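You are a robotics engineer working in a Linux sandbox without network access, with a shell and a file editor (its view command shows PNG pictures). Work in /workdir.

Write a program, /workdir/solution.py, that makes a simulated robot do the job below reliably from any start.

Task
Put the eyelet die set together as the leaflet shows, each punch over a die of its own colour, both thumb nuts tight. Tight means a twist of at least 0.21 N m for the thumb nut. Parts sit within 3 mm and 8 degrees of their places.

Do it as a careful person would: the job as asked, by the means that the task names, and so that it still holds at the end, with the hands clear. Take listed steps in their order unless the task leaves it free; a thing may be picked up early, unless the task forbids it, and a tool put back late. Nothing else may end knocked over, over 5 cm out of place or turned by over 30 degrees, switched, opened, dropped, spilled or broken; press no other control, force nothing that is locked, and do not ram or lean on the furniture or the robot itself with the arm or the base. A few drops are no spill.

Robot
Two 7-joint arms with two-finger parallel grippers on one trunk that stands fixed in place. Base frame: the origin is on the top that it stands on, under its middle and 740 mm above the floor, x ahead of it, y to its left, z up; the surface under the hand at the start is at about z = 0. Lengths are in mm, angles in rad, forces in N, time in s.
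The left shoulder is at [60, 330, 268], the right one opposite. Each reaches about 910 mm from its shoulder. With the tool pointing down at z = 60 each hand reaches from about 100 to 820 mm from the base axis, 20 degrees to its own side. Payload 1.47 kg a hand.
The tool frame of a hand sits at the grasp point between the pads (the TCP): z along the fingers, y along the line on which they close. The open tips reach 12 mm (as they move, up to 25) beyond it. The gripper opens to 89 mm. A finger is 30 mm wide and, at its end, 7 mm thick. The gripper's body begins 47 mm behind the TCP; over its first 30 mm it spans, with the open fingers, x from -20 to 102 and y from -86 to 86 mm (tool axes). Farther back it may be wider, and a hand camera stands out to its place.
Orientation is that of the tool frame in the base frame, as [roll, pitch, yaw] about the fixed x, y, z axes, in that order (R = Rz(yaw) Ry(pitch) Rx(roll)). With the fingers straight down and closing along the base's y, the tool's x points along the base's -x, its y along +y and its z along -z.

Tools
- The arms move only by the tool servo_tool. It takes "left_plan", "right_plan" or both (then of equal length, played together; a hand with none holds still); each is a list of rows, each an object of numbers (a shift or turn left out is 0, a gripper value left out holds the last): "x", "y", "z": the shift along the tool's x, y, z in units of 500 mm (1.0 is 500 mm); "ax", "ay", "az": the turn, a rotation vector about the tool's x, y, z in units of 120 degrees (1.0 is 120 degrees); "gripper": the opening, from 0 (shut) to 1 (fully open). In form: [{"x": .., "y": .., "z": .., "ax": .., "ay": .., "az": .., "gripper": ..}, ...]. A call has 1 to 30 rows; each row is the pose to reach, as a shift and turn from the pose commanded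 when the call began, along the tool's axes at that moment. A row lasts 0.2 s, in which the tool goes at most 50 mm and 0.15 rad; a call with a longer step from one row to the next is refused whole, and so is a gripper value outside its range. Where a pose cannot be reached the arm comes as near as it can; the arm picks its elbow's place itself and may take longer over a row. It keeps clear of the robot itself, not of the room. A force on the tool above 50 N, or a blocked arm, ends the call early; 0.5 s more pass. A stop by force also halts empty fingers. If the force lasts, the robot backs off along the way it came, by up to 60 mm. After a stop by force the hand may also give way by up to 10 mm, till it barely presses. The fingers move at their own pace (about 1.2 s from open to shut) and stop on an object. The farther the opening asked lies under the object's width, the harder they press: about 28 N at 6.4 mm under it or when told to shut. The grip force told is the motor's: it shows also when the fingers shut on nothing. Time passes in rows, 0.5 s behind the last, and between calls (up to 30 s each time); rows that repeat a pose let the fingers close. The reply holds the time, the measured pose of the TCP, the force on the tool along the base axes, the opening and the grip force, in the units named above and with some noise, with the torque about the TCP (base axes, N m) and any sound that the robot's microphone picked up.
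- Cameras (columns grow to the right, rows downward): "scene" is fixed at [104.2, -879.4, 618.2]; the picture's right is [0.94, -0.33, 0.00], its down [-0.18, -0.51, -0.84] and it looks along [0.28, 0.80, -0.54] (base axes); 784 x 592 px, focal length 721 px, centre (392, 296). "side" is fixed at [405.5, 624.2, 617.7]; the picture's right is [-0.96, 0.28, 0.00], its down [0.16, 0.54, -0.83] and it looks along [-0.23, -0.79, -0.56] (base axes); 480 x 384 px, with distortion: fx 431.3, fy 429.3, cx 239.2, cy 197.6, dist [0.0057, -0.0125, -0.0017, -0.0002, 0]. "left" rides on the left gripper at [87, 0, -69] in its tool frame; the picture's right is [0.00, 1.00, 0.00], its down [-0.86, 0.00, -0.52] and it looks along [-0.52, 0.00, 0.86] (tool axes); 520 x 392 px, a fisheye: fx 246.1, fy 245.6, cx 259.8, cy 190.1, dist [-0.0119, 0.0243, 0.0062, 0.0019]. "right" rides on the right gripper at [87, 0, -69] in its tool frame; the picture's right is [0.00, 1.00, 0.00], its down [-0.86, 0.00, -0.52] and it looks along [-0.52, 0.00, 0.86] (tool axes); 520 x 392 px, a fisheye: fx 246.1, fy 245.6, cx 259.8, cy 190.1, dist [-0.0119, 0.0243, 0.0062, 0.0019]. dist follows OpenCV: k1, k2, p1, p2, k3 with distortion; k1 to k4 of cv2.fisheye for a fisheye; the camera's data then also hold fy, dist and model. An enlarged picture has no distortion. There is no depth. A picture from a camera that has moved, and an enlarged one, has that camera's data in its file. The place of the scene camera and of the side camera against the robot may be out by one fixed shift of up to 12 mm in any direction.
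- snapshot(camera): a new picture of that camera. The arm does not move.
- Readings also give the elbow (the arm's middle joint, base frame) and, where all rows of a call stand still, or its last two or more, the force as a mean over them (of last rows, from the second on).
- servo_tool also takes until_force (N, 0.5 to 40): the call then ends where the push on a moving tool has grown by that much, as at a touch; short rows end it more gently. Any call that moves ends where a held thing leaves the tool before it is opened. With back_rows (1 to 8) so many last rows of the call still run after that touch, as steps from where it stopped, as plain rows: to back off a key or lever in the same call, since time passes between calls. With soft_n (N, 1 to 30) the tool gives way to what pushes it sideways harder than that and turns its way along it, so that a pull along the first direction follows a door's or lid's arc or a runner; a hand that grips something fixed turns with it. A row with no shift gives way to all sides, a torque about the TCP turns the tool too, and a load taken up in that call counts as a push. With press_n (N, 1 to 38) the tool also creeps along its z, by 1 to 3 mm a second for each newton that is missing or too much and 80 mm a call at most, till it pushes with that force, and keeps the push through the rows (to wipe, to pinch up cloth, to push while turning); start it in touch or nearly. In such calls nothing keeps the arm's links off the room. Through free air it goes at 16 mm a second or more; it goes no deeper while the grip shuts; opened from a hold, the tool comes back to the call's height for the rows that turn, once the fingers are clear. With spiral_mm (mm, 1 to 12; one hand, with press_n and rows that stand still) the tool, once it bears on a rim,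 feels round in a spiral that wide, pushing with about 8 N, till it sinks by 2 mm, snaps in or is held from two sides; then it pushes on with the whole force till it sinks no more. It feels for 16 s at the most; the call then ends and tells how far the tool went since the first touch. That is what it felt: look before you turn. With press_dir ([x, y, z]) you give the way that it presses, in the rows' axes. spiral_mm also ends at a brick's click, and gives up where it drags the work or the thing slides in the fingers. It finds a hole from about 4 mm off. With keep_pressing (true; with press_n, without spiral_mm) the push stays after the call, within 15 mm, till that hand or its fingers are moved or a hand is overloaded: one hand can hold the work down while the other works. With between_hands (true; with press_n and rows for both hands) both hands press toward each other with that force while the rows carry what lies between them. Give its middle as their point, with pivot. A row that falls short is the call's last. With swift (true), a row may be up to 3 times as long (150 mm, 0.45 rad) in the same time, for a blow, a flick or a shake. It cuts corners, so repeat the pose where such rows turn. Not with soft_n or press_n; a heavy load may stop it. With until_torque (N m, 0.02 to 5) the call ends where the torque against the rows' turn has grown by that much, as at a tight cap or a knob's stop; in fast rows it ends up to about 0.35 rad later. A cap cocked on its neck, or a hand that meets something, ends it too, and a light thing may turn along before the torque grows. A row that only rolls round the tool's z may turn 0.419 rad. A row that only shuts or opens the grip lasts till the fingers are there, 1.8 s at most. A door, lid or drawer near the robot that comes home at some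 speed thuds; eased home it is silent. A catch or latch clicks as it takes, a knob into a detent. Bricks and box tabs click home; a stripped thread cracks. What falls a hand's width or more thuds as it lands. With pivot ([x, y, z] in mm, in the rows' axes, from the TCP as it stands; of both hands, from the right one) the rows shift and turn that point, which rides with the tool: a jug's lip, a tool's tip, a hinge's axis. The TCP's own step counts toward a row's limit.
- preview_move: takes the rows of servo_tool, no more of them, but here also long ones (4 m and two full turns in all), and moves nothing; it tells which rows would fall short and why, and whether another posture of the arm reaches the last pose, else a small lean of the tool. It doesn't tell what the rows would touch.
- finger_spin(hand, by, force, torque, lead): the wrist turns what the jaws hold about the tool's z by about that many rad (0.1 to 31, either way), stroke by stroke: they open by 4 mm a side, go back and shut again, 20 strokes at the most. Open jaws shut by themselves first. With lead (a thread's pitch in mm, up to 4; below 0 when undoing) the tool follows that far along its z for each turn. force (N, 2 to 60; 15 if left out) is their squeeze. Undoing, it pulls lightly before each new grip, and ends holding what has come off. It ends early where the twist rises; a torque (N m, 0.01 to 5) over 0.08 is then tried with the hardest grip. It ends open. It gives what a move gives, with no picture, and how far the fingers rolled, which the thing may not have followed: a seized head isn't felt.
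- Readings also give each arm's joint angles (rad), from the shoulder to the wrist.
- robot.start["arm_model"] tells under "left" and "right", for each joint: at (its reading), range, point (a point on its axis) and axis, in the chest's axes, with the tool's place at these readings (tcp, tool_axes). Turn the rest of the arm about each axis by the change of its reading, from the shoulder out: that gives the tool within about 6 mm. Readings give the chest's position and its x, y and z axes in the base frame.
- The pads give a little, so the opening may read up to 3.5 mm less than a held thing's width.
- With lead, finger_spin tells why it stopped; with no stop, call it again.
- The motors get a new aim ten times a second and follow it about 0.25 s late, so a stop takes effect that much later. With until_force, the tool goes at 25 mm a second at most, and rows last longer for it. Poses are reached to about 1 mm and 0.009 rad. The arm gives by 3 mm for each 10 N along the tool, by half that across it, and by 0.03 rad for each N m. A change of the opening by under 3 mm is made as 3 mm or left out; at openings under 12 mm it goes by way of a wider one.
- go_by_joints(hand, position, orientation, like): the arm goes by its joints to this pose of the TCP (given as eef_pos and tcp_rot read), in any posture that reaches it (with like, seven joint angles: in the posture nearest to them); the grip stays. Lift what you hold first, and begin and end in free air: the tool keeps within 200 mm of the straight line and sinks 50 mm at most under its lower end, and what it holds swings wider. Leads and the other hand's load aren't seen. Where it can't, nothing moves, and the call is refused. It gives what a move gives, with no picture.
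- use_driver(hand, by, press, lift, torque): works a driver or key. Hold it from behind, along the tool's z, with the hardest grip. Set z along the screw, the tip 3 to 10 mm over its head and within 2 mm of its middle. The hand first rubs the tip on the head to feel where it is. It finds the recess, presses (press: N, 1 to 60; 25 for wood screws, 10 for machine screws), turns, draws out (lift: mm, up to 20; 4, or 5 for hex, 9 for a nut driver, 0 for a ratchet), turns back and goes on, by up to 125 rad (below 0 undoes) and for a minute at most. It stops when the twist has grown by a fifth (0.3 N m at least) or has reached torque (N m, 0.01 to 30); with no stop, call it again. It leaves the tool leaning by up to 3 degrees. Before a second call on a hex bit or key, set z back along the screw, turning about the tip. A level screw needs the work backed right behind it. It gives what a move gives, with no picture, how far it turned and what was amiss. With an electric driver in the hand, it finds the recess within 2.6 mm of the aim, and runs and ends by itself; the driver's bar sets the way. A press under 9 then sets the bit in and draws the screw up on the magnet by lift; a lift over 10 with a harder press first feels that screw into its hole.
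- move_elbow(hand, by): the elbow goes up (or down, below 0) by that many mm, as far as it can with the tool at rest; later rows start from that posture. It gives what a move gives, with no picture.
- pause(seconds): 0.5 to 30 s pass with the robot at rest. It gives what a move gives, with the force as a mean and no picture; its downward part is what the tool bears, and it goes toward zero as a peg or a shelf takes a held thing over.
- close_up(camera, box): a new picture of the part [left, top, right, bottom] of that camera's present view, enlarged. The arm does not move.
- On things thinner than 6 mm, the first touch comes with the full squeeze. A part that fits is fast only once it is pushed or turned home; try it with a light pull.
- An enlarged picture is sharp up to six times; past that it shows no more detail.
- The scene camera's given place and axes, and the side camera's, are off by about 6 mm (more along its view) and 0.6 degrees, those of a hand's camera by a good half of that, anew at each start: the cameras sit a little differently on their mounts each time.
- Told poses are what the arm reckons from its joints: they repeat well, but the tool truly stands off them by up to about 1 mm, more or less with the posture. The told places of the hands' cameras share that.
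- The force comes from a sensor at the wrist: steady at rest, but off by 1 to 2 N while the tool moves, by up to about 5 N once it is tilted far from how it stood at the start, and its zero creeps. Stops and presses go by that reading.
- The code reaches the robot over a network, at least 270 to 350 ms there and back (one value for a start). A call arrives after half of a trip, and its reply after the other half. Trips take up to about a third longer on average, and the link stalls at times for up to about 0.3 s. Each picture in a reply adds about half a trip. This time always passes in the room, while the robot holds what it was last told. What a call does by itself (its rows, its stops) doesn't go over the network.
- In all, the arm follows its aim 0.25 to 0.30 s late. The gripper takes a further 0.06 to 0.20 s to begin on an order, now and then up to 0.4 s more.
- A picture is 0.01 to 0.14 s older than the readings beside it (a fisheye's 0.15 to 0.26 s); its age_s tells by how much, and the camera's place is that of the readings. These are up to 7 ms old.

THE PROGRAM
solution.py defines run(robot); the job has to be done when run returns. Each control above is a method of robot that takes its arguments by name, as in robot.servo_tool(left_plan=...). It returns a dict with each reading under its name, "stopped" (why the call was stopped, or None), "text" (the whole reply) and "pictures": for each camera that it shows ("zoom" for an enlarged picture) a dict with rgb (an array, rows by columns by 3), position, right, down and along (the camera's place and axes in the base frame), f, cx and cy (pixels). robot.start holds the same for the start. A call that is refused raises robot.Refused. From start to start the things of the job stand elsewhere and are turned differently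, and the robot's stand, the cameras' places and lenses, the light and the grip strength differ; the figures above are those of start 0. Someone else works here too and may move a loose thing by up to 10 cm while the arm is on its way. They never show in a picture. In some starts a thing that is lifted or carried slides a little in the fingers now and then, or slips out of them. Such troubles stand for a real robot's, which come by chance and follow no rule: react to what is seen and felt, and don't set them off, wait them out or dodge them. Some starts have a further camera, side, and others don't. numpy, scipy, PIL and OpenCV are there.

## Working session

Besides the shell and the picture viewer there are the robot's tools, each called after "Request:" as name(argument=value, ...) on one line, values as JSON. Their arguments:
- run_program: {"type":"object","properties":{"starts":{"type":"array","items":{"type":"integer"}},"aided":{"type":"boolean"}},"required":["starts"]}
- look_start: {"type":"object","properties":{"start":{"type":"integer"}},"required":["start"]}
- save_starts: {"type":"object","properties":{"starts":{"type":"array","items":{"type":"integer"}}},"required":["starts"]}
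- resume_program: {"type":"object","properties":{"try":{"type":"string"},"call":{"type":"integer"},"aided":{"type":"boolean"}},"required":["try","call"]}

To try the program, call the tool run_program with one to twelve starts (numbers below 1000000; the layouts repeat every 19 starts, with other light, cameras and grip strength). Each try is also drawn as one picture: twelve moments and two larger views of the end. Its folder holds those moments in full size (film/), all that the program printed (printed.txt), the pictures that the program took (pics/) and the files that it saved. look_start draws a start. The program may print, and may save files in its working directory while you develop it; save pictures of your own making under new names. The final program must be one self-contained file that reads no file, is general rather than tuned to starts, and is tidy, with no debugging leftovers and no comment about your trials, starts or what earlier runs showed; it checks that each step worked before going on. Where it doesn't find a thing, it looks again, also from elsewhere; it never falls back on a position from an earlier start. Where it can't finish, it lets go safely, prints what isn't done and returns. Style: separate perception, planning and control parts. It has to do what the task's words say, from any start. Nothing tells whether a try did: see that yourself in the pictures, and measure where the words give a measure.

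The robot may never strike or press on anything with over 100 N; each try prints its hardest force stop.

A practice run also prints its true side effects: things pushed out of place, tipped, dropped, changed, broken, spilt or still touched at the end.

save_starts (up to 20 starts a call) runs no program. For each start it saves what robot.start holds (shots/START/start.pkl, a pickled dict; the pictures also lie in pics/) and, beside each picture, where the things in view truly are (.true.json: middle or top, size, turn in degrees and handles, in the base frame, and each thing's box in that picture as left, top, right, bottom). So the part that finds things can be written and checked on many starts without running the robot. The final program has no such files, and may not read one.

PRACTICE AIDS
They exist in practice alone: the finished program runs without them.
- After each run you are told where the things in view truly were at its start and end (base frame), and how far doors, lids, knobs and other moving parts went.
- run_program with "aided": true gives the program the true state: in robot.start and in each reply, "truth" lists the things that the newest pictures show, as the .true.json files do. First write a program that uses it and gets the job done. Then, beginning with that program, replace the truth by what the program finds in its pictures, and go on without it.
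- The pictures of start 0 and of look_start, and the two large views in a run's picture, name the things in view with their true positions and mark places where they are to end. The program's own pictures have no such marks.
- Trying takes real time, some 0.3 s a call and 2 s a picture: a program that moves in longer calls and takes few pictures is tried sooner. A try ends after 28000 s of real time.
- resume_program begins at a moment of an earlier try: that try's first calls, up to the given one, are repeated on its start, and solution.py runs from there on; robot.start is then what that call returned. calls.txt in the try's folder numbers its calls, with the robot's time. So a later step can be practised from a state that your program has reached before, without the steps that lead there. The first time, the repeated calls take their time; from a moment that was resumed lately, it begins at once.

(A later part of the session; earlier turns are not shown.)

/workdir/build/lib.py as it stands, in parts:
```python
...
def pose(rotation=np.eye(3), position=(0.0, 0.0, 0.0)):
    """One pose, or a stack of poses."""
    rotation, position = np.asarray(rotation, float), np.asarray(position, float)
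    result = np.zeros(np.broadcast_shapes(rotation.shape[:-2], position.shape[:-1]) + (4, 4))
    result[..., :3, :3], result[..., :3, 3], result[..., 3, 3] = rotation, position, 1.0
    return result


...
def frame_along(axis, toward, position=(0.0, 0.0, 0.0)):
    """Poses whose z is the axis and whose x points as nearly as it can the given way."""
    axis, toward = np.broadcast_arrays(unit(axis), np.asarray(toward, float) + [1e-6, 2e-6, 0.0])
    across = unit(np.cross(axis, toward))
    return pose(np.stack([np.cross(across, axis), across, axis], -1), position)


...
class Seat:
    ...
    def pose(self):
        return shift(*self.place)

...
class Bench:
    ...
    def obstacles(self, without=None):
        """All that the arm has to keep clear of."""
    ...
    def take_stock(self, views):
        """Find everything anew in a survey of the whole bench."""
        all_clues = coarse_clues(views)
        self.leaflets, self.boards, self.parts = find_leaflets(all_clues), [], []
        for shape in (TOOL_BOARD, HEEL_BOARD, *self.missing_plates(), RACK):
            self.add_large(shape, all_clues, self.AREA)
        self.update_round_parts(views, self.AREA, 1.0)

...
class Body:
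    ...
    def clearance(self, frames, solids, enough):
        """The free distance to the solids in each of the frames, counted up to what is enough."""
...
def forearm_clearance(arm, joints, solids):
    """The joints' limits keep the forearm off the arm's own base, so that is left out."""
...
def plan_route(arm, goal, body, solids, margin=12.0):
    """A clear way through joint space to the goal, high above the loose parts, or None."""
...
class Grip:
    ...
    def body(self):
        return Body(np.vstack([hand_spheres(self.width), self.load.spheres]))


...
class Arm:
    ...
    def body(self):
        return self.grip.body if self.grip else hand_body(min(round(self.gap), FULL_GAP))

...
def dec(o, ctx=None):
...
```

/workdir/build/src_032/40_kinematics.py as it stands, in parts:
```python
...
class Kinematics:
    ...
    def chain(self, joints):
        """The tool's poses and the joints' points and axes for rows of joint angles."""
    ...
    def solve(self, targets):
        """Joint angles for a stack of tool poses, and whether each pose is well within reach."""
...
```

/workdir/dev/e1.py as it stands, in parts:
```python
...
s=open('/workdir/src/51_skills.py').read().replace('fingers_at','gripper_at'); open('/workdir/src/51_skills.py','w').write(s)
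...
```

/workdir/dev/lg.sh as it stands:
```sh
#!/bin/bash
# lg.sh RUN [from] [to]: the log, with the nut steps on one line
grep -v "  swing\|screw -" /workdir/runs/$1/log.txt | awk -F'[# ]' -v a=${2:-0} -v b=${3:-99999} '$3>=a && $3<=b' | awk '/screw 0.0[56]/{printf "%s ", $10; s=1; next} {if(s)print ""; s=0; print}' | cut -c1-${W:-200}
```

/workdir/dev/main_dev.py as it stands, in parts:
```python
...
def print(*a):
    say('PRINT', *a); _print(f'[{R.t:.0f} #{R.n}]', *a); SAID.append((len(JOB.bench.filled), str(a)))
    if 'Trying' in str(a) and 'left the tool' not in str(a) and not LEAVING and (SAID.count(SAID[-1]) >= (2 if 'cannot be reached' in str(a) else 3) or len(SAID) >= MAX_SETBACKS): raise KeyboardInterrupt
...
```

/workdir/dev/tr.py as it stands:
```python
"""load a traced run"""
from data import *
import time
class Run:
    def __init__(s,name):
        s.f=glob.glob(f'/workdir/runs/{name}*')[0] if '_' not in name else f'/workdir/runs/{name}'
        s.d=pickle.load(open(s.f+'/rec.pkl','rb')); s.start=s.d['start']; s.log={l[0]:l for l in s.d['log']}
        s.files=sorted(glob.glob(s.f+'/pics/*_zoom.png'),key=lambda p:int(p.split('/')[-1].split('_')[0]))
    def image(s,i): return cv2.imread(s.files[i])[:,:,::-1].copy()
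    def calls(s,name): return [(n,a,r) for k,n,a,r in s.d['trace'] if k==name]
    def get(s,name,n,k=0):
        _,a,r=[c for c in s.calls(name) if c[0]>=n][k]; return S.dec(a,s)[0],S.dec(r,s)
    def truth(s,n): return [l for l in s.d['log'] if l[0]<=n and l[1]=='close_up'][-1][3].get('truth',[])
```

Request:
run_program(starts=[19,22,24,25,26,27,29,30,31,33,34,37], aided=true)

```text
start 19: the simulator could not run this start; take another

start 22: the program did not end by itself; ended at 146 s after 83 calls; force stops 0; side effects: none; picture: runs/034_start22/film.png
truly, at the start (base frame, mm): die shoe middle [291.0, -216.0, 60.0], turned -85.0 degrees; eyelet die middle [120.0, 114.0, 13.0], turned -100.0 degrees; eyelet punch middle [440.0, 4.0, 7.0], turned 44.0 degrees; eyelet die middle [396.0, -167.0, 13.0], turned 158.0 degrees; eyelet punch middle [165.0, 7.0, 7.0], turned -15.0 degrees; hook die middle [170.0, -294.0, 11.0], turned -3.0 degrees; hook punch middle [514.0, 70.0, 22.0], turned -31.0 degrees; hook die middle [93.0, -119.0, 11.0], turned 152.0 degrees; hook punch middle [402.0, -255.0, 22.0], turned -174.0 degrees; die spring middle [108.0, 174.0, 22.0], turned 87.0 degrees; nylon collar middle [45.0, -172.0, 5.0], turned -158.0 degrees; die spring middle [310.0, -28.0, 31.0], turned 157.0 degrees; nylon collar middle [140.0, -91.0, 5.0], turned -88.0 degrees; punch holder middle [307.0, -364.0, 28.0], turned 179.0 degrees; striker plate middle [306.0, -438.0, 25.0], turned 179.0 degrees; edge fence middle [305.0, -500.0, 29.0], turned 179.0 degrees
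truly, at the end (base frame, mm): die shoe middle [291.0, -216.0, 60.0], turned -85.0 degrees; eyelet die middle [120.0, 114.0, 13.0], turned -100.0 degrees; eyelet punch middle [440.0, 4.0, 7.0], turned 44.0 degrees; eyelet die middle [396.0, -167.0, 13.0], turned 158.0 degrees; eyelet punch middle [165.0, 7.0, 7.0], turned -15.0 degrees; hook die middle [170.0, -294.0, 11.0], turned -3.0 degrees; hook punch middle [514.0, 70.0, 22.0], turned -31.0 degrees; hook die middle [93.0, -119.0, 11.0], turned 152.0 degrees; hook punch middle [402.0, -255.0, 22.0], turned -174.0 degrees; die spring middle [108.0, 174.0, 22.0], turned 87.0 degrees; nylon collar middle [45.0, -172.0, 5.0], turned -158.0 degrees; die spring middle [310.0, -28.0, 31.0], turned 157.0 degrees; nylon collar middle [140.0, -91.0, 5.0], turned -88.0 degrees; punch holder middle [307.0, -364.0, 28.0], turned 179.0 degrees; striker plate middle [306.0, -438.0, 25.0], turned 179.0 degrees; edge fence middle [305.0, -500.0, 29.0], turned 179.0 degrees

start 24: the program did not end by itself; ended at 172 s after 85 calls; force stops 0; side effects: none; picture: runs/034_start24/film.png
truly, at the start (base frame, mm): die shoe middle [151.0, -132.0, 60.0], turned 0.0 degrees; eyelet die middle [434.0, 128.0, 22.0], turned 166.0 degrees; eyelet punch middle [413.0, 246.0, 7.0], turned 61.0 degrees; eyelet die middle [352.0, 117.0, 22.0], turned -162.0 degrees; eyelet punch middle [165.0, 167.0, 7.0], turned 137.0 degrees; hook die middle [485.0, -85.0, 11.0], turned -123.0 degrees; hook punch middle [442.0, -50.0, 22.0], turned 137.0 degrees; hook die middle [331.0, 234.0, 11.0], turned 87.0 degrees; hook punch middle [476.0, 33.0, 22.0], turned 99.0 degrees; die spring middle [112.0, 0.0, 22.0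], turned 156.0 degrees; nylon collar middle [323.0, -6.0, 5.0], turned -88.0 degrees; die spring middle [487.0, -26.0, 22.0], turned -102.0 degrees; nylon collar middle [292.0, -94.0, 5.0], turned -77.0 degrees; punch holder middle [327.0, -281.0, 28.0], turned 158.0 degrees; striker plate middle [300.0, -350.0, 25.0], turned 158.0 degrees; edge fence middle [278.0, -408.0, 29.0], turned 158.0 degrees
truly, at the end (base frame, mm): die shoe middle [151.0, -132.0, 60.0], turned 0.0 degrees; eyelet die middle [434.0, 128.0, 22.0], turned 166.0 degrees; eyelet punch middle [413.0, 246.0, 7.0], turned 61.0 degrees; eyelet die middle [352.0, 117.0, 22.0], turned -162.0 degrees; eyelet punch middle [165.0, 167.0, 7.0], turned 137.0 degrees; hook die middle [485.0, -85.0, 11.0], turned -123.0 degrees; hook punch middle [442.0, -50.0, 22.0], turned 137.0 degrees; hook die middle [331.0, 234.0, 11.0], turned 87.0 degrees; hook punch middle [476.0, 33.0, 22.0], turned 99.0 degrees; die spring middle [112.0, 0.0, 22.0], turned 156.0 degrees; nylon collar middle [323.0, -6.0, 5.0], turned -88.0 degrees; die spring middle [487.0, -26.0, 22.0], turned -102.0 degrees; nylon collar middle [292.0, -94.0, 5.0], turned -77.0 degrees; punch holder middle [327.0, -281.0, 28.0], turned 158.0 degrees; striker plate middle [300.0, -350.0, 25.0], turned 158.0 degrees; edge fence middle [278.0, -408.0, 29.0], turned 158.0 degrees

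start 25: the program ran to its end; ended at 2211 s after 880 calls; force stops 0; side effects: none; picture: runs/034_start25/film.png
truly, at the start (base frame, mm): die shoe middle [225.0, -209.0, 60.0], turned -55.0 degrees; eyelet die middle [482.0, -190.0, 13.0], turned 132.0 degrees; eyelet punch middle [384.0, -120.0, 7.0], turned 152.0 degrees; eyelet die middle [485.0, -116.0, 13.0], turned -164.0 degrees; eyelet punch middle [378.0, 134.0, 12.0], turned -132.0 degrees; hook die middle [261.0, -34.0, 20.0], turned 90.0 degrees; hook punch middle [86.0, 30.0, 22.0], turned 54.0 degrees; hook die middle [403.0, -16.0, 20.0], turned 150.0 degrees; hook punch middle [101.0, -110.0, 22.0], turned -66.0 degrees; die spring middle [462.0, -241.0, 22.0], turned 82.0 degrees; nylon collar middle [485.0, 61.0, 5.0], turned -127.0 degrees; die spring middle [492.0, -1.0, 22.0], turned -101.0 degrees; nylon collar middle [565.0, 132.0, 5.0], turned -32.0 degrees; punch holder middle [318.0, -374.0, 28.0], turned 179.0 degrees; striker plate middle [316.0, -448.0, 25.0], turned 179.0 degrees; edge fence middle [315.0, -510.0, 29.0], turned 179.0 degrees
truly, at the end (base frame, mm): die shoe middle [225.0, -209.0, 60.0], turned -55.0 degrees; eyelet die middle [215.0, -199.0, 23.0], turned 143.0 degrees; eyelet punch middle [202.0, -178.0, 68.0], turned -115.0 degrees; eyelet die middle [201.0, -178.0, 23.0], turned -148.0 degrees; eyelet punch middle [216.0, -199.0, 68.0], turned -3.0 degrees; hook die middle [246.0, -242.0, 21.0], turned 83.0 degrees; hook punch middle [246.0, -242.0, 68.0], turned 67.0 degrees; hook die middle [231.0, -221.0, 21.0], turned -132.0 degrees; hook punch middle [232.0, -221.0, 68.0], turned -158.0 degrees; die spring middle [181.0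, -148.0, 42.0], turned 135.0 degrees; nylon collar middle [181.0, -149.0, 103.0], turned -97.0 degrees; die spring middle [266.0, -272.0, 42.0], turned -129.0 degrees; nylon collar middle [266.0, -272.0, 103.0], turned 30.0 degrees; punch holder middle [224.0, -210.0, 71.0], turned -55.0 degrees; striker plate middle [223.0, -210.0, 94.0], turned 125.0 degrees; edge fence middle [253.0, -190.0, 28.0], turned 125.0 degrees
[1056 #389] Trying again: the fingers did not get a good hold of the eyelet punch
[1568 #596] Trying again: the collar is not down in its seat
filled 17 tight 2 t 2210.4 calls 880 cpu 435 real 3654

start 26: the simulator could not run this start; take another

start 27: the program ran to its end; ended at 2026 s after 850 calls; force stops 0; side effects: none; picture: runs/034_start27/film.png
truly, at the start (base frame, mm): die shoe middle [346.0, -30.0, 60.0], turned -177.0 degrees; eyelet die middle [177.0, 354.0, 13.0], turned 16.0 degrees; eyelet punch middle [480.0, 81.0, 7.0], turned 27.0 degrees; eyelet die middle [104.0, 51.0, 13.0], turned 73.0 degrees; eyelet punch middle [313.0, 65.0, 7.0], turned 165.0 degrees; hook die middle [183.0, 87.0, 11.0], turned -83.0 degrees; hook punch middle [265.0, 66.0, 22.0], turned 172.0 degrees; hook die middle [427.0, 268.0, 20.0], turned -123.0 degrees; hook punch middle [197.0, -60.0, 22.0], turned 110.0 degrees; die spring middle [575.0, 314.0, 22.0], turned 44.0 degrees; nylon collar middle [475.0, 148.0, 5.0], turned -91.0 degrees; die spring middle [379.0, 64.0, 22.0], turned -108.0 degrees; nylon collar middle [482.0, 18.0, 5.0], turned 105.0 degrees; punch holder middle [254.0, -175.0, 28.0], turned -168.0 degrees; striker plate middle [270.0, -248.0, 25.0], turned -168.0 degrees; edge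 fence middle [282.0, -308.0, 29.0], turned -168.0 degrees
truly, at the end (base frame, mm): die shoe middle [346.0, -29.0, 60.0], turned -177.0 degrees; eyelet die middle [384.0, -24.0, 23.0], turned -150.0 degrees; eyelet punch middle [358.0, -26.0, 68.0], turned 176.0 degrees; eyelet die middle [359.0, -25.0, 23.0], turned 52.0 degrees; eyelet punch middle [384.0, -24.0, 68.0], turned -177.0 degrees; hook die middle [306.0, -29.0, 21.0], turned -8.0 degrees; hook punch middle [307.0, -28.0, 68.0], turned 102.0 degrees; hook die middle [332.0, -27.0, 21.0], turned 162.0 degrees; hook punch middle [332.0, -27.0, 68.0], turned -116.0 degrees; die spring middle [271.0, -31.0, 42.0], turned -10.0 degrees; nylon collar middle [271.0, -31.0, 103.0], turned -121.0 degrees; die spring middle [421.0, -22.0, 42.0], turned -111.0 degrees; nylon collar middle [420.0, -22.0, 103.0], turned 90.0 degrees; punch holder middle [345.0, -26.0, 71.0], turned -177.0 degrees; striker plate middle [346.0, -26.0, 94.0], turned -177.0 degrees; edge fence middle [348.0, -62.0, 28.0], turned -177.0 degrees
[237 #97] Trying again: the fingers did not get a good hold of the eyelet die
[363 #136] Trying again: the place cannot be seen well
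[413 #148] Trying again: there is no clear way for the arm
filled 17 tight 2 t 2025.6 calls 850 cpu 425 real 3539

start 29: the program ran to its end; ended at 2004 s after 833 calls; force stops 0; side effects: none; picture: runs/034_start29/film.png
truly, at the start (base frame, mm): die shoe middle [339.0, -199.0, 60.0], turned 103.0 degrees; eyelet die middle [216.0, -103.0, 13.0], turned 13.0 degrees; eyelet punch middle [394.0, 18.0, 16.0], turned -100.0 degrees; eyelet die middle [349.0, 141.0, 13.0], turned 7.0 degrees; eyelet punch middle [200.0, 67.0, 7.0], turned 137.0 degrees; hook die middle [162.0, -35.0, 11.0], turned 93.0 degrees; hook punch middle [206.0, -228.0, 22.0], turned -1.0 degrees; hook die middle [483.0, -175.0, 11.0], turned 20.0 degrees; hook punch middle [238.0, -276.0, 22.0], turned 122.0 degrees; die spring middle [553.0, 28.0, 22.0], turned -69.0 degrees; nylon collar middle [533.0, 109.0, 5.0], turned 124.0 degrees; die spring middle [491.0, 30.0, 22.0], turned 88.0 degrees; nylon collar middle [167.0, 193.0, 5.0], turned 71.0 degrees; punch holder middle [311.0, -413.0, 28.0], turned -154.0 degrees; striker plate middle [344.0, -480.0, 25.0], turned -154.0 degrees; edge fence middle [371.0, -535.0, 29.0], turned -154.0 degrees
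truly, at the end (base frame, mm): die shoe middle [339.0, -199.0, 60.0], turned 103.0 degrees; eyelet die middle [345.0, -211.0, 23.0], turned -170.0 degrees; eyelet punch middle [351.0, -237.0, 68.0], turned -20.0 degrees; eyelet die middle [351.0, -237.0, 23.0], turned 78.0 degrees; eyelet punch middle [345.0, -211.0, 68.0], turned -11.0 degrees; hook die middle [333.0, -161.0, 21.0], turned 178.0 degrees; hook punch middle [333.0, -160.0, 68.0], turned 41.0 degrees; hook die middle [339.0, -186.0, 21.0], turned 28.0 degrees; hook punch middle [339.0, -186.0, 68.0], turned 145.0 degrees; die spring middle [324.0, -126.0, 42.0], turned -89.0 degrees; nylon collar middle [359.0, -272.0, 103.0], turned 87.0 degrees; die spring middle [359.0, -272.0, 42.0], turned 64.0 degrees; nylon collar middle [325.0, -125.0, 103.0], turned 142.0 degrees; punch holder middle [342.0, -199.0, 71.0], turned 103.0 degrees; striker plate middle [342.0, -198.0, 94.0], turned -77.0 degrees; edge fence middle [308.0, -206.0, 28.0], turned -76.0 degrees
[1382 #559] Trying again: the fingers did not get a good hold of the thumb nut
filled 17 tight 2 t 2003.5 calls 833 cpu 370 real 3448

start 30: the program ran to its end; ended at 1105 s after 422 calls; force stops 0; side effects: none; picture: runs/034_start30/film.png
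truly, at the start (base frame, mm): die shoe middle [339.0, -29.0, 60.0], turned -167.0 degrees; eyelet die middle [355.0, 147.0, 22.0], turned -97.0 degrees; eyelet punch middle [481.0, -1.0, 7.0], turned 45.0 degrees; eyelet die middle [182.0, 44.0, 13.0], turned 177.0 degrees; eyelet punch middle [453.0, 304.0, 7.0], turned -107.0 degrees; hook die middle [326.0, -130.0, 11.0], turned -16.0 degrees; hook punch middle [216.0, 271.0, 7.0], turned 79.0 degrees; hook die middle [498.0, 226.0, 11.0], turned 104.0 degrees; hook punch middle [191.0, 290.0, 22.0], turned -116.0 degrees; die spring middle [557.0, 263.0, 22.0], turned 106.0 degrees; nylon collar middle [168.0, 151.0, 5.0], turned -137.0 degrees; die spring middle [339.0, 49.0, 13.0], turned -1.0 degrees; nylon collar middle [189.0, -17.0, 5.0], turned 152.0 degrees; punch holder middle [331.0, -213.0, 28.0], turned -179.0 degrees; striker plate middle [332.0, -287.0, 25.0], turned -179.0 degrees; edge fence middle [332.0, -349.0, 29.0], turned -179.0 degrees
truly, at the end (base frame, mm): die shoe middle [339.0, -29.0, 60.0], turned -167.0 degrees; eyelet die middle [351.0, -24.0, 23.0], turned 124.0 degrees; eyelet punch middle [376.0, -18.0, 68.0], turned 14.0 degrees; eyelet die middle [376.0, -18.0, 23.0], turned 108.0 degrees; eyelet punch middle [351.0, -24.0, 68.0], turned 75.0 degrees; hook die middle [325.0, -29.0, 21.0], turned -112.0 degrees; hook punch middle [216.0, 271.0, 7.0], turned 79.0 degrees; hook die middle [300.0, -35.0, 21.0], turned -4.0 degrees; hook punch middle [191.0, 290.0, 22.0], turned -116.0 degrees; die spring middle [412.0, -11.0, 42.0], turned 77.0 degrees; nylon collar middle [168.0, 151.0, 5.0], turned -137.0 degrees; die spring middle [265.0, -44.0, 42.0], turned -32.0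 degrees; nylon collar middle [189.0, -17.0, 5.0], turned 152.0 degrees; punch holder middle [339.0, -27.0, 71.0], turned -168.0 degrees; striker plate middle [332.0, -287.0, 25.0], turned -179.0 degrees; edge fence middle [346.0, -61.0, 28.0], turned -167.0 degrees
[398 #153] Trying again: the fingers did not get a good hold of the hook die
[1105 #422] Trying again: the place cannot be seen well
^^^^^^^^^^^^^^^
    return _nx.concatenate(arrs, 0, dtype=dtype, casting=casting)
           ~~~~~~~~~~~~~~~^^^^^^^^^^^^^^^^^^^^^^^^^^^^^^^^^^^^^^^
ValueError: need at least one array to concatenate

[1105 #422] Trying again: there is no clear way for the arm
[1105 #422] Trying again: there is no clear way for the arm
[1105 #422] Trying again: there is no clear way for the arm
[1105 #422] Trying again: there is no clear way for the arm
[1105 #422] Trying again: there is no clear way for the arm
[1105 #422] Trying again: there is no clear way for the arm
[1105 #422] Trying again: there is no clear way for the arm
[1105 #422] Trying again: there is no clear way for the arm
[1105 #422] Trying again: there is no clear way for the arm
[1105 #422] Trying again: there is no clear way for the arm
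filled 9 tight 0 t 1104.9 calls 422 cpu 322 real 2059

start 31: the simulator could not run this start; take another

start 33: the program did not end by itself; ended at 152 s after 83 calls; force stops 0; side effects: none; picture: runs/034_start33/film.png
truly, at the start (base frame, mm): die shoe middle [231.0, -193.0, 60.0], turned -77.0 degrees; eyelet die middle [232.0, -43.0, 13.0], turned -112.0 degrees; eyelet punch middle [477.0, -177.0, 7.0], turned 122.0 degrees; eyelet die middle [551.0, 76.0, 13.0], turned -69.0 degrees; eyelet punch middle [282.0, 147.0, 7.0], turned 47.0 degrees; hook die middle [138.0, 148.0, 11.0], turned 89.0 degrees; hook punch middle [492.0, 128.0, 22.0], turned 48.0 degrees; hook die middle [89.0, -72.0, 11.0], turned 40.0 degrees; hook punch middle [205.0, 169.0, 22.0], turned -168.0 degrees; die spring middle [379.0, 72.0, 31.0], turned 32.0 degrees; nylon collar middle [408.0, -173.0, 5.0], turned -147.0 degrees; die spring middle [492.0, -44.0, 22.0], turned 140.0 degrees; nylon collar middle [490.0, 51.0, 5.0], turned -119.0 degrees; punch holder middle [287.0, -373.0, 28.0], turned -174.0 degrees; striker plate middle [295.0, -446.0, 25.0], turned -174.0 degrees; edge fence middle [301.0, -508.0, 29.0], turned -174.0 degrees
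truly, at the end (base frame, mm): die shoe middle [231.0, -193.0, 60.0], turned -77.0 degrees; eyelet die middle [232.0, -43.0, 13.0], turned -112.0 degrees; eyelet punch middle [477.0, -177.0, 7.0], turned 122.0 degrees; eyelet die middle [551.0, 76.0, 13.0], turned -69.0 degrees; eyelet punch middle [282.0, 147.0, 7.0], turned 47.0 degrees; hook die middle [138.0, 148.0, 11.0], turned 89.0 degrees; hook punch middle [492.0, 128.0, 22.0], turned 48.0 degrees; hook die middle [89.0, -72.0, 11.0], turned 40.0 degrees; hook punch middle [205.0, 169.0, 22.0], turned -168.0 degrees; die spring middle [379.0, 72.0, 31.0], turned 32.0 degrees; nylon collar middle [408.0, -173.0, 5.0], turned -147.0 degrees; die spring middle [492.0, -44.0, 22.0], turned 140.0 degrees; nylon collar middle [490.0, 51.0, 5.0], turned -119.0 degrees; punch holder middle [287.0, -373.0, 28.0], turned -174.0 degrees; striker plate middle [295.0, -446.0, 25.0], turned -174.0 degrees; edge fence middle [301.0, -508.0, 29.0], turned -174.0 degrees

start 34: the simulator could not run this start; take another

start 37: the simulator could not run this start; take another
```

```bash
cd /workdir; free -m; cat /sys/fs/cgroup/memory.max /sys/fs/cgroup/memory.events /sys/fs/cgroup/memory.peak 2>/dev/null; ls runs | grep 034; cat runs/034_start22/printed.txt; tail -3 runs/034_start22/calls.txt | cut -c1-200; ls runs/034_start22; df -h /workdir /tmp | cat; du -sh runs; dmesg 2>/dev/null | tail -5
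```

```text
               total        used        free      shared  buff/cache   available
Mem:            3984         339        3611          13         262        3644
Swap:              0           0           0
034_start19
034_start22
034_start24
034_start25
034_start26
034_start27
034_start29
034_start30
034_start31
034_start33
034_start34
034_start37
81 143.9 s go_by_joints
82 144.9 s servo_tool
83 145.3 s close_up
calls.txt
film
film.png
log.txt
pics
printed.txt
rec.pkl
solution.py
Filesystem      Size  Used Avail Use% Mounted on
/dev/vda        252G  4.2G   77G   6% /
/dev/vda        252G  4.2G   77G   6% /
2.7G	runs
```

```bash
cd /workdir && W=210 bash dev/lg.sh 034_start30 405 430 | head -60
```

```text
[1078 #410 p151]   fit_in_hand eyelet punch[ 342.8 -127.3    7.7] tilt84.3 m0.87 t0.60 e33 | d[-1.16 -1.34  0.69] tilt81 moved[-0.74  0.09  0.7 ] rot3.5 
[1088 #413 p152]   fit_in_hand eyelet punch[350.4 -25.6 148.6] tilt1.0 m0.98 t0.60 e37 | d[-0.62 -1.56 -6.43] tilt3 moved[-3.47  0.21  3.78] rot1.0 
[1088 #414 p153]   fit_die_set die shoe[339.6 -30.5  60.1] tilt0.1 m0.84 t0.25 e324 | d[ 0.64 -1.49  0.05] tilt0 dyaw-0.50 moved[ 1.69  0.62 -0.2 ] 
[1095 #417 p154]   fit_in_hand eyelet punch[351.7 -25.6 107. ] tilt0.3 m0.99 t0.60 e41 | d[-0.35 -1.56 -7.  ] tilt4 moved[-0.25  0.    0.32] rot0.1 
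[1095 #418 p155]   fit_die_set die shoe[339.5 -31.   59.9] tilt0.1 m0.86 t0.27 e317 | d[ 0.53 -1.97 -0.15] tilt0 dyaw-0.52 moved[-0.14 -0.46 -0.4 ] 
[1101 #420 p155]    stop: stopped in row 9 (left hand): the force on the tool changed by as much as was asked; the c [330.6 -24.7 121. ] F [-0.1, 0.4, 0.5] M [-0.05, 0.09, -0.05] gap 17.6 []
[1101 #420 p155]   insert drop 8.0 at[-0.72  0.43 20.48] F[-0.1  0.4  0.5] 
[1105 #422 p155] PRINT Trying again: the place cannot be seen well
[1105 #422 p155] FILL eyelet punch -13
[1105 #422 p155] SURVEY
[1105 #422 p155] Traceback (most recent call last):
[1105 #422 p155] PRINT Trying again: there is no clear way for the arm
[1105 #422 p155] PRINT Trying again: there is no clear way for the arm
[1105 #422 p155] PRINT Trying again: there is no clear way for the arm
[1105 #422 p155] PRINT Trying again: there is no clear way for the arm
[1105 #422 p155] PRINT Trying again: there is no clear way for the arm
[1105 #422 p155] PRINT Trying again: there is no clear way for the arm
[1105 #422 p155] PRINT Trying again: there is no clear way for the arm
[1105 #422 p155] PRINT Trying again: there is no clear way for the arm
[1105 #422 p155] PRINT Trying again: there is no clear way for the arm
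[1105 #422 p155] PRINT Trying again: there is no clear way for the arm
```

```bash
cd /workdir/dev && cat ../src/40_kinematics.py; cat > v1.py <<'E'
from tr import *
R=Run('034_start30')
for n in range(419,423):
    l=R.log[n]; r=l[3]; print(n,l[1],len(l[2].get('left_plan',[])),r['left_eef_pos'],r['left_tcp_rot'],r['left_joint angles'],r['left_elbow'],r['stopped'],r['text'][:0])
p=R.d['points'][-1]; s=S.dec(p[2],R); B=s['bench']; arm=[a for a in s['arms'] if a.side=='left'][0]
solids=B.obstacles()
print('forearm',S.forearm_clearance(arm,arm.joints[None],solids))
print('body',arm.body.clearance(arm.pose[None],solids,60),arm.body.clearance(arm.pose[None],[S.HEADROOM],60),arm.body.clearance(arm.pose[None],arm.kinematics.other_arm,60))
print(arm.kinematics.chain(arm.joints[None])[0][0][:3,3],arm.pose[:3,3])
print(arm.kinematics.solve(arm.pose[None]))
arm.park=S.frame_along(-S.Z,[1,1,0],(270,750,310)); print(S.plan_route(arm,arm.park,arm.body,solids))
E
python3 v1.py
```

```text
# ======================================================================================
# Planning
# ======================================================================================

class Kinematics:
    """One arm's chain.  Its third joint is kept at zero, which holds the elbow up."""

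    WRIST_LENGTH = 247.0
    LIMIT_MARGIN = np.array([0.1, 0.1, 0.1, 0.01, 0.1, 0.1, 0.1])

    def __init__(self, start, side):
        model = start["arm_model"][side]
        chest = pose(np.transpose(start["chest axes"]), start["chest position"])
        self.rest, self.limits = np.array(model["at"]), np.array(model["range"])
        self.points = apply(chest, model["point"])
        self.axes = unit(rotate(chest, model["axis"]))
        self.tool = chest @ pose(np.transpose(model["tool_axes"]), model["tcp"])
        self.shoulder = self.points[0]
        self.other_arm = [cylinder(radius, z, *self.shoulder[:2] * [1, -1])
                          for radius, z in ((98, (0, 160)), (133, (160, 620)))]

    def chain(self, joints):
        """The tool's poses and the joints' points and axes for rows of joint angles."""
        frames, points, axes = pose(position=np.zeros((len(joints), 3))), [], []
        for point, axis, angles in zip(self.points, self.axes, (joints - self.rest).T):
            points.append(frames[:, :3, :3] @ point + frames[:, :3, 3])
            axes.append(frames[:, :3, :3] @ axis)
            frames = frames @ shift(*point) @ turn(axis, angles) @ shift(*-point)
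        return frames @ self.tool, np.stack(points, 1), np.stack(axes, 1)

    def solve(self, targets):
        """Joint angles for a stack of tool poses, and whether each pose is well within reach."""
        wrist = targets[:, :3, 3] - self.WRIST_LENGTH * targets[:, :3, 2] - self.shoulder
        joints = np.tile([0.0, -0.2, 0.0, 2.1, 0.0, 1.2, 0.0], (len(targets), 1))
        joints[:, 0] = np.arctan2(wrist[:, 1], wrist[:, 0]) * self.axes[0, 2]
        tools, _, axes = self.chain(joints)
        roll = (inverse(tools) @ targets)[:, :2, :2]
        angle = np.arctan2(roll[:, 1, 0] - roll[:, 0, 1], roll[:, 0, 0] + roll[:, 1, 1])
        joints[:, 6] = angle * dot(axes[:, 6], tools[:, :3, 2])
        for _ in range(16):
            tools, points, axes = self.chain(joints)
            error = np.hstack([(targets - tools)[:, :3, 3] / 300,
                               rotation_vector(targets @ inverse(tools))])
            if np.abs(error).max() < 1e-4:
                break
            levers = np.cross(axes, tools[:, None, :3, 3] - points) / 300
            jacobian = np.concatenate([levers, axes], 2)
            jacobian[:, 2] = 0
            gram = np.swapaxes(jacobian, 1, 2) @ jacobian + 1e-3 * np.eye(6)
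            step = (jacobian @ np.linalg.solve(gram, error[..., None]))[..., 0]
            joints += step / np.maximum(1, np.abs(step).max(1, keepdims=True) / 0.5)
        joints[:, 6] = (joints[:, 6] + np.pi) % (2 * np.pi) - np.pi
        low, high = self.limits[:, 0] + self.LIMIT_MARGIN, self.limits[:, 1] - self.LIMIT_MARGIN
        inside = ((joints > low) & (joints < high)).all(1) & (np.abs(joints[:, 0]) < 2.2)
        regular = (joints[:, 3] > 0.6) & (np.abs(joints[:, 4]) < 1.7) & (joints[:, 5] > 0.25)
        return joints, (norm(error) < 2e-3) & inside & regular
419 servo_tool 2 [330.5, -24.1, 136.4] [3.126, -0.771, -0.03] [2.791, 0.792, -1.56, 2.635, 0.243, 0.236, 1.082] [-117.9, 209.0, 473.1] None 
420 servo_tool 12 [330.6, -24.7, 121.0] [3.135, -0.782, -0.035] [2.74, 0.81, -1.485, 2.635, 0.253, 0.197, 1.108] [-117.9, 197.9, 466.9] stopped in row 9 (left hand): the force on the tool changed by as much as was asked; the commanded pose now lies on the row's line, as far along as the tool got 
421 servo_tool 1 [330.7, -24.1, 121.3] [3.135, -0.782, -0.035] [2.74, 0.81, -1.487, 2.637, 0.253, 0.194, 1.107] [-117.9, 197.9, 466.9] None 
422 servo_tool 5 [330.0, -24.4, 161.0] [3.133, -0.782, -0.035] [2.862, 0.808, -1.655, 2.623, 0.239, 0.302, 1.045] [-126.0, 222.1, 473.9] None 
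forearm [50.27]
body [52.8] [21.95] [60.]
[330.41 -24.57 161.6 ] [330.  -24.4 161. ]
(array([[ 1.15, -0.11,  0.  ,  2.52, -1.21,  0.74,  2.07]]), array([ True]))
None
```

```bash
cd /workdir/dev && cat > t_mem.py <<'E'
from tr import *
import resource,tracemalloc
rss=lambda: resource.getrusage(resource.RUSAGE_SELF).ru_maxrss//1024
R=Run('034_start25'); print('loaded',rss())
a,r=R.get('take_stock',0); B,V=a; print('views',len(V),V[0].size,rss())
for name in ('coarse_clues','find_leaflets','find_large','find_round_parts','promising_spots'):
    def wrap(f,name=name):
        def g(*a,**k):
            t=time.time(); r=f(*a,**k); print(name,rss(),round(time.time()-t,1)); return r
        return g
    setattr(S,name,wrap(getattr(S,name)))
B.take_stock(V); print(rss())
E
python3 t_mem.py
```

```text
loaded 109
views 24 [520 520] 128
coarse_clues 433 3.8
find_leaflets 490 1.4
find_large 559 3.5
find_large 559 2.5
find_large 559 3.3
find_large 606 3.1
find_large 606 1.1
find_large 606 2.1
promising_spots 740 0.3
find_round_parts 876 61.5
876
```

```bash
cd /workdir/dev && cat > v1.py <<'E'
from tr import *
for run in ('034_start30','034_start27','034_start25','034_start29','033_start16','033_start1','033_start4','033_start9'):
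    R=Run(run); out=[]
    for n,name,kw,r in R.d['log']:
        if name!='close_up' and isinstance(r,dict):
            q=max((r[s+'_joint angles'][2] for s in('left','right')),key=abs); out.append((n,q))
    out=np.array(out); big=np.abs(out[:,1])>0.5; lab,c=S.ndimage.label(big)
    print(run,[(int(out[lab==k,0][0]),int(out[lab==k,0][-1]),float(np.abs(out[lab==k,1]).max())) for k in range(1,c+1)])
R=Run('034_start30')
for n in range(404,423):
    l=R.log[n]; r=l[3]
    if l[1]!='close_up': print(n,l[1],len(l[2].get('left_plan',[])),r['left_eef_pos'],r['left_tcp_rot'],r['left_joint angles'],r['left_elbow'])
print(R.start['arm_model']['left']['range'])
E
python3 v1.py; cd ..; W=190 bash dev/lg.sh 034_start27 80 160 | grep -v "plan_move.*NONE"
```

```text
034_start30 [(1, 26, 0.628), (38, 38, 0.55), (72, 251, 0.995), (294, 306, 1.004), (310, 312, 0.614), (343, 422, 1.751)]
034_start27 [(24, 27, 0.62), (44, 44, 0.586), (83, 83, 0.62), (108, 135, 1.815), (139, 151, 1.311), (155, 190, 0.949), (225, 232, 0.546), (234, 234, 0.503), (238, 238, 0.543), (241, 250, 0.745), (371, 376, 1.738), (394, 394, 0.52), (405, 422, 0.923), (427, 445, 1.761), (459, 460, 0.564), (590, 592, 0.597), (600, 601, 0.696), (608, 609, 0.569), (620, 620, 0.552), (631, 643, 0.84), (646, 730, 1.353), (733, 735, 0.611), (738, 740, 0.602), (743, 745, 0.595), (748, 756, 0.585), (770, 771, 0.845), (797, 799, 0.515), (812, 831, 0.525)]
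034_start25 [(3, 3, 0.56), (27, 28, 0.646), (46, 46, 0.614), (76, 880, 1.384)]
034_start29 [(3, 6, 0.735), (29, 33, 0.672), (51, 51, 0.593), (78, 833, 1.403)]
033_start16 [(25, 25, 0.628), (43, 43, 0.567), (62, 62, 0.557), (73, 73, 0.534), (81, 81, 0.527), (168, 170, 0.648), (173, 174, 0.642), (259, 463, 0.949), (519, 519, 0.698), (526, 550, 2.025), (735, 735, 0.668), (779, 781, 0.586), (849, 850, 0.731), (854, 855, 0.733), (859, 860, 0.737), (864, 865, 0.744), (869, 870, 0.742), (874, 875, 0.74), (879, 880, 0.74), (884, 885, 0.653), (989, 990, 0.85)]
033_start1 [(24, 27, 0.634), (45, 45, 0.6), (65, 67, 1.22), (73, 906, 1.688)]
033_start4 [(1, 2, 0.658), (26, 29, 0.593), (47, 47, 0.586), (76, 76, 0.62), (198, 937, 1.281)]
033_start9 [(27, 27, 0.6), (45, 45, 0.583), (64, 64, 0.586), (83, 91, 0.635), (115, 120, 0.789), (143, 147, 0.583), (201, 406, 0.962), (435, 817, 1.141)]
405 servo_tool 1 [371.0, -143.6, 170.7] [2.939, 0.195, -2.0] [1.407, 0.695, -0.595, 1.304, 0.283, 1.517, -1.159] [124.9, 117.1, 465.1]
406 servo_tool 20 [368.4, -125.9, 163.0] [3.135, 0.716, 0.037] [1.168, 0.873, -0.723, 1.176, 0.911, 1.908, 0.527] [189.8, 114.0, 426.1]
408 servo_tool 27 [368.5, -126.3, 31.1] [-3.136, 0.712, 0.042] [1.166, 1.052, -0.661, 1.241, 0.963, 1.71, 0.417] [197.9, 90.0, 377.1]
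409 servo_tool 1 [368.5, -126.3, 31.3] [-3.138, 0.712, 0.042] [1.166, 1.052, -0.661, 1.243, 0.963, 1.709, 0.417] [197.9, 90.0, 377.1]
411 servo_tool 10 [369.0, -126.2, 163.3] [-3.136, 0.712, 0.044] [1.173, 0.883, -0.738, 1.162, 0.918, 1.918, 0.531] [190.0, 112.0, 424.2]
412 servo_tool 16 [329.4, -24.2, 181.6] [3.133, -0.759, -0.035] [2.92, 0.785, -1.751, 2.604, 0.213, 0.372, 1.014] [-124.0, 234.8, 481.9]
415 servo_tool 1 [330.7, -23.7, 181.2] [3.126, -0.773, -0.031] [2.916, 0.796, -1.742, 2.611, 0.215, 0.354, 1.021] [-126.0, 234.2, 479.0]
416 servo_tool 9 [330.1, -24.3, 140.1] [3.138, -0.775, -0.038] [2.801, 0.798, -1.573, 2.63, 0.237, 0.253, 1.077] [-120.0, 210.2, 473.0]
419 servo_tool 2 [330.5, -24.1, 136.4] [3.126, -0.771, -0.03] [2.791, 0.792, -1.56, 2.635, 0.243, 0.236, 1.082] [-117.9, 209.0, 473.1]
420 servo_tool 12 [330.6, -24.7, 121.0] [3.135, -0.782, -0.035] [2.74, 0.81, -1.485, 2.635, 0.253, 0.197, 1.108] [-117.9, 197.9, 466.9]
421 servo_tool 1 [330.7, -24.1, 121.3] [3.135, -0.782, -0.035] [2.74, 0.81, -1.487, 2.637, 0.253, 0.194, 1.107] [-117.9, 197.9, 466.9]
422 servo_tool 5 [330.0, -24.4, 161.0] [3.133, -0.782, -0.035] [2.862, 0.808, -1.655, 2.623, 0.239, 0.302, 1.045] [-126.0, 222.1, 473.9]
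[[-3.05433, 3.05433], [-2.02458, 2.05949], [-3.05433, 3.05433], [-0.05236, 3.15905], [-3.05433, 3.05433], [-1.65806, 3.10669], [-3.05433, 3.05433]]
[169 #84 p33]   calibrate die shoe[345.9 -29.7  60.2] tilt0.0 m0.78 t0.89 e2788 | d[-0.06  0.35  0.25] tilt0 dyaw0.08 
[169 #84 p33]   take_stock 2 leaflets ['tool board', 'heel board', 'plate rack'] punch holder:2005 striker plate:1747 edge fence:975 thumb nut:514 spring:468 thumb nut:417 hook die:347 hook 
[169 #84 p33] FILL eyelet die -39
[169 #84 p33]   plan_move left c16 lean30 held[15.    0.   33.85] w20.0 g4 p4 way2 gap+14 (3s)
[169 #84 p33]   plan_move right c10 lean15 held[ 4.14  0.   35.45] w20.0 g2 p2 way2 gap+14 
[169 #84 p33]   plan_move left c10 lean15 held[ 4.14  0.   35.45] w20.0 g2 p1 way2 gap+14 
[210 #90 p36]   inspect eyelet die[104.   51.7  13. ] tilt0.0 m0.70 t0.60 e150 | d[0.02 0.75 0.  ] tilt0 (3s)
[210 #90 p36]   plan_move left c9 lean15 held[ 4.14  0.   35.45] w20.0 g2 p1 way2 gap+14 
[237 #97 p37] PRINT Trying again: the fingers did not get a good hold of the eyelet die
[237 #97 p37] look_around [104.02  51.75  13.  ]
[248 #105 p41] FILL eyelet die -39
[248 #105 p41]   plan_move left c16 lean30 held[15.    0.   33.85] w20.0 g4 p4 way2 gap+14 (3s)
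[248 #105 p41]   plan_move right c27 lean30 held[ 8.    0.   36.85] w20.0 g6 p15 way2 gap+8 (3s)
[248 #105 p41]   plan_move left c19 lean15 held[ 0.64  0.   37.15] w20.0 g4 p10 way2 gap+8 (3s)
[288 #111 p44]   inspect eyelet die[177.  353.6  13. ] tilt0.0 m0.72 t0.60 e157 | d[ 0.03 -0.36  0.  ] tilt0 
[288 #111 p44]   plan_move left c15 lean30 held[15.    0.   33.85] w20.0 g4 p3 way2 gap+14 (3s)
[308 #117 p46]   fit_in_hand eyelet die[177.2 353.   13.3] tilt1.3 m0.64 t0.59 e44 | d[ 0.22 -0.05  0.34] tilt1 moved[ 0.12 -0.02  0.35] rot1.1 
[320 #121 p47]   fit_in_hand eyelet die[384.9 -25.6 144.9] tilt1.9 m0.69 t0.60 e52 | d[-1.15  0.39 -0.13] tilt2 moved[0.1  0.04 0.38] rot1.9 
[320 #122 p48]   fit_die_set die shoe[345.4 -29.1  60. ] tilt0.1 m0.92 t0.95 e397 | d[-0.58  0.93  0.03] tilt0 dyaw0.03 moved[-0.35  1.11 -0.22] 
[329 #125 p49]   fit_in_hand eyelet die[383.9 -24.1  40.2] tilt0.5 m0.65 t0.56 e44 | d[-1.14 -0.11 -0.8 ] tilt1 moved[-0.03 -0.04  0.12] rot0.3 
[329 #126 p50]   fit_die_set die shoe[345.2 -29.2  59.5] tilt0.0 m0.88 t0.80 e309 | d[-0.82  0.81 -0.52] tilt0 dyaw0.15 moved[-0.28 -0.15 -0.77] 
[335 #128 p50]   insert drop 4.0 at[-0.33 -0.25  4.31] F[ 0.4 -0.5 -0.7] 
[348 #134 p52]   fit_die_set die shoe[345.9 -29.5  60.5] tilt0.1 m0.72 t0.87 e605 | d[-0.09  0.53  0.52] tilt0 dyaw0.30 moved[ 0.79 -0.36  0.27] 
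[348 #134 p52]   fit_at_seat eyelet die[384.7 -24.6  22. ] tilt0.6 m0.79 t0.60 e89 | d[-0.33  0.42 -0.99] tilt0 at[-0.03 -0.31 -1.28] 
[348 #134 p52] FILL eyelet die -13
[348 #134 p52]   plan_move right c36 lean-30 held[-8.    0.   36.85] w20.0 g6 p17 way2 gap+8 (4s)
[348 #134 p52]   plan_move left c20 lean15 held[ 0.64  0.   37.15] w20.0 g4 p10 way2 gap+8 (3s)
[363 #136 p53] PRINT Trying again: the place cannot be seen well
[363 #136 p53] FILL eyelet die -13
[363 #136 p53]   plan_move right c36 lean-30 held[-8.    0.   36.85] w20.0 g6 p17 way2 gap+8 (4s)
[363 #136 p53]   plan_move left c20 lean15 held[ 0.64  0.   37.15] w20.0 g4 p10 way2 gap+8 (3s)
[378 #140 p55]   inspect eyelet die[17.6 75.2 13. ] tilt0.0 m0.77 t0.60 e118 | d[0.64 0.21 0.  ] tilt0 (3s)
[378 #140 p55]   plan_move left c20 lean15 held[ 0.64  0.   37.15] w20.0 g4 p10 way2 gap+8 (3s)
[408 #147 p57]   fit_in_hand eyelet die[16.8 76.5 12.8] tilt1.5 m0.72 t0.60 e55 | d[-0.21  1.46 -0.18] tilt0 moved[1.49 0.06 0.06] rot1.6 
[413 #148 p57] PRINT Trying again: there is no clear way for the arm
[414 #150 p58]   fit_in_hand eyelet die[ 16.2  76.3 144.9] tilt1.8 m0.65 t0.56 e44 | d[-0.75  1.27 -0.07] tilt0 moved[-0.14  0.08  0.13] rot0.3 
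[436 #155 p58] FILL eyelet die -13
[436 #155 p58]   plan_move right c5 lean-0 held[-3.5   0.   35.99] w20.0 g2 p1 way2 gap+14 
[436 #155 p58]   plan_move left c4 lean-0 held[-3.5   0.   35.99] w20.0 g2 p0 way2 gap+14 
```

```bash
cd /workdir && wc -l src/*.py && ls dev runs | head -120 && free -m && nproc
```

```text
    22 src/00_head.py
   163 src/10_geometry.py
   293 src/20_shapes.py
    64 src/25_robot_model.py
   125 src/30_view.py
    75 src/31_fit.py
   181 src/32_search.py
   182 src/33_find.py
   198 src/34_bench.py
    56 src/40_kinematics.py
   156 src/41_routes.py
   334 src/42_grasps.py
   139 src/50_arm.py
   350 src/51_skills.py
   146 src/60_job.py
  2484 total
dev:
base4.py
base4b.py
build.py
calls.py
data.py
e1.py
e2.py
e3.py
e4.py
e5.py
ed.py
exp0.py
exp_nut.py
fake.py
kin0.py
lg.sh
lib0.py
main_close.py
main_dev.py
main_survey.py
meas.py
mont.py
par.sh
rec.py
smoke.py
t_blend.py
t_calib.py
t_close.py
t_col.py
t_dieset.py
t_dims.py
t_drop.py
t_large.py
t_mem.py
t_mosaic.py
t_nut.py
t_plan.py
t_sight.py
t_small.py
t_why.py
tr.py
trace.py
v1.py
v_bench.py
v_close.py

runs:
002_start0
003_start0
004_start0
005_start1
005_start15
005_start7
006_start4
007_start4
008_start4
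009_start4
010_start4
011_start4
012_start4
013_start4
014_start4
015_start4
016_start4
017_start0
017_start1
017_start15
017_start2
017_start3
017_start4
017_start5
017_start7
018_start4
019_start0
019_start1
019_start2
019_start3
020_start0
020_start1
020_start2
020_start3
021_start10
021_start11
021_start4
021_start5
021_start6
021_start7
021_start8
021_start9
022_start12
022_start13
022_start14
022_start15
022_start16
022_start17
022_start18
023_start0
023_start1
023_start11
023_start14
023_start15
023_start16
023_start18
023_start2
023_start5
023_start6
023_start7
023_start8
024_start0
024_start4
025_start4
026_start0
026_start18
026_start2
026_start9
027_start9
028_start18
029_start13
029_start17
               total        used        free      shared  buff/cache   available
Mem:            3984         358        3468          13         387        3625
Swap:              0           0           0
2
```

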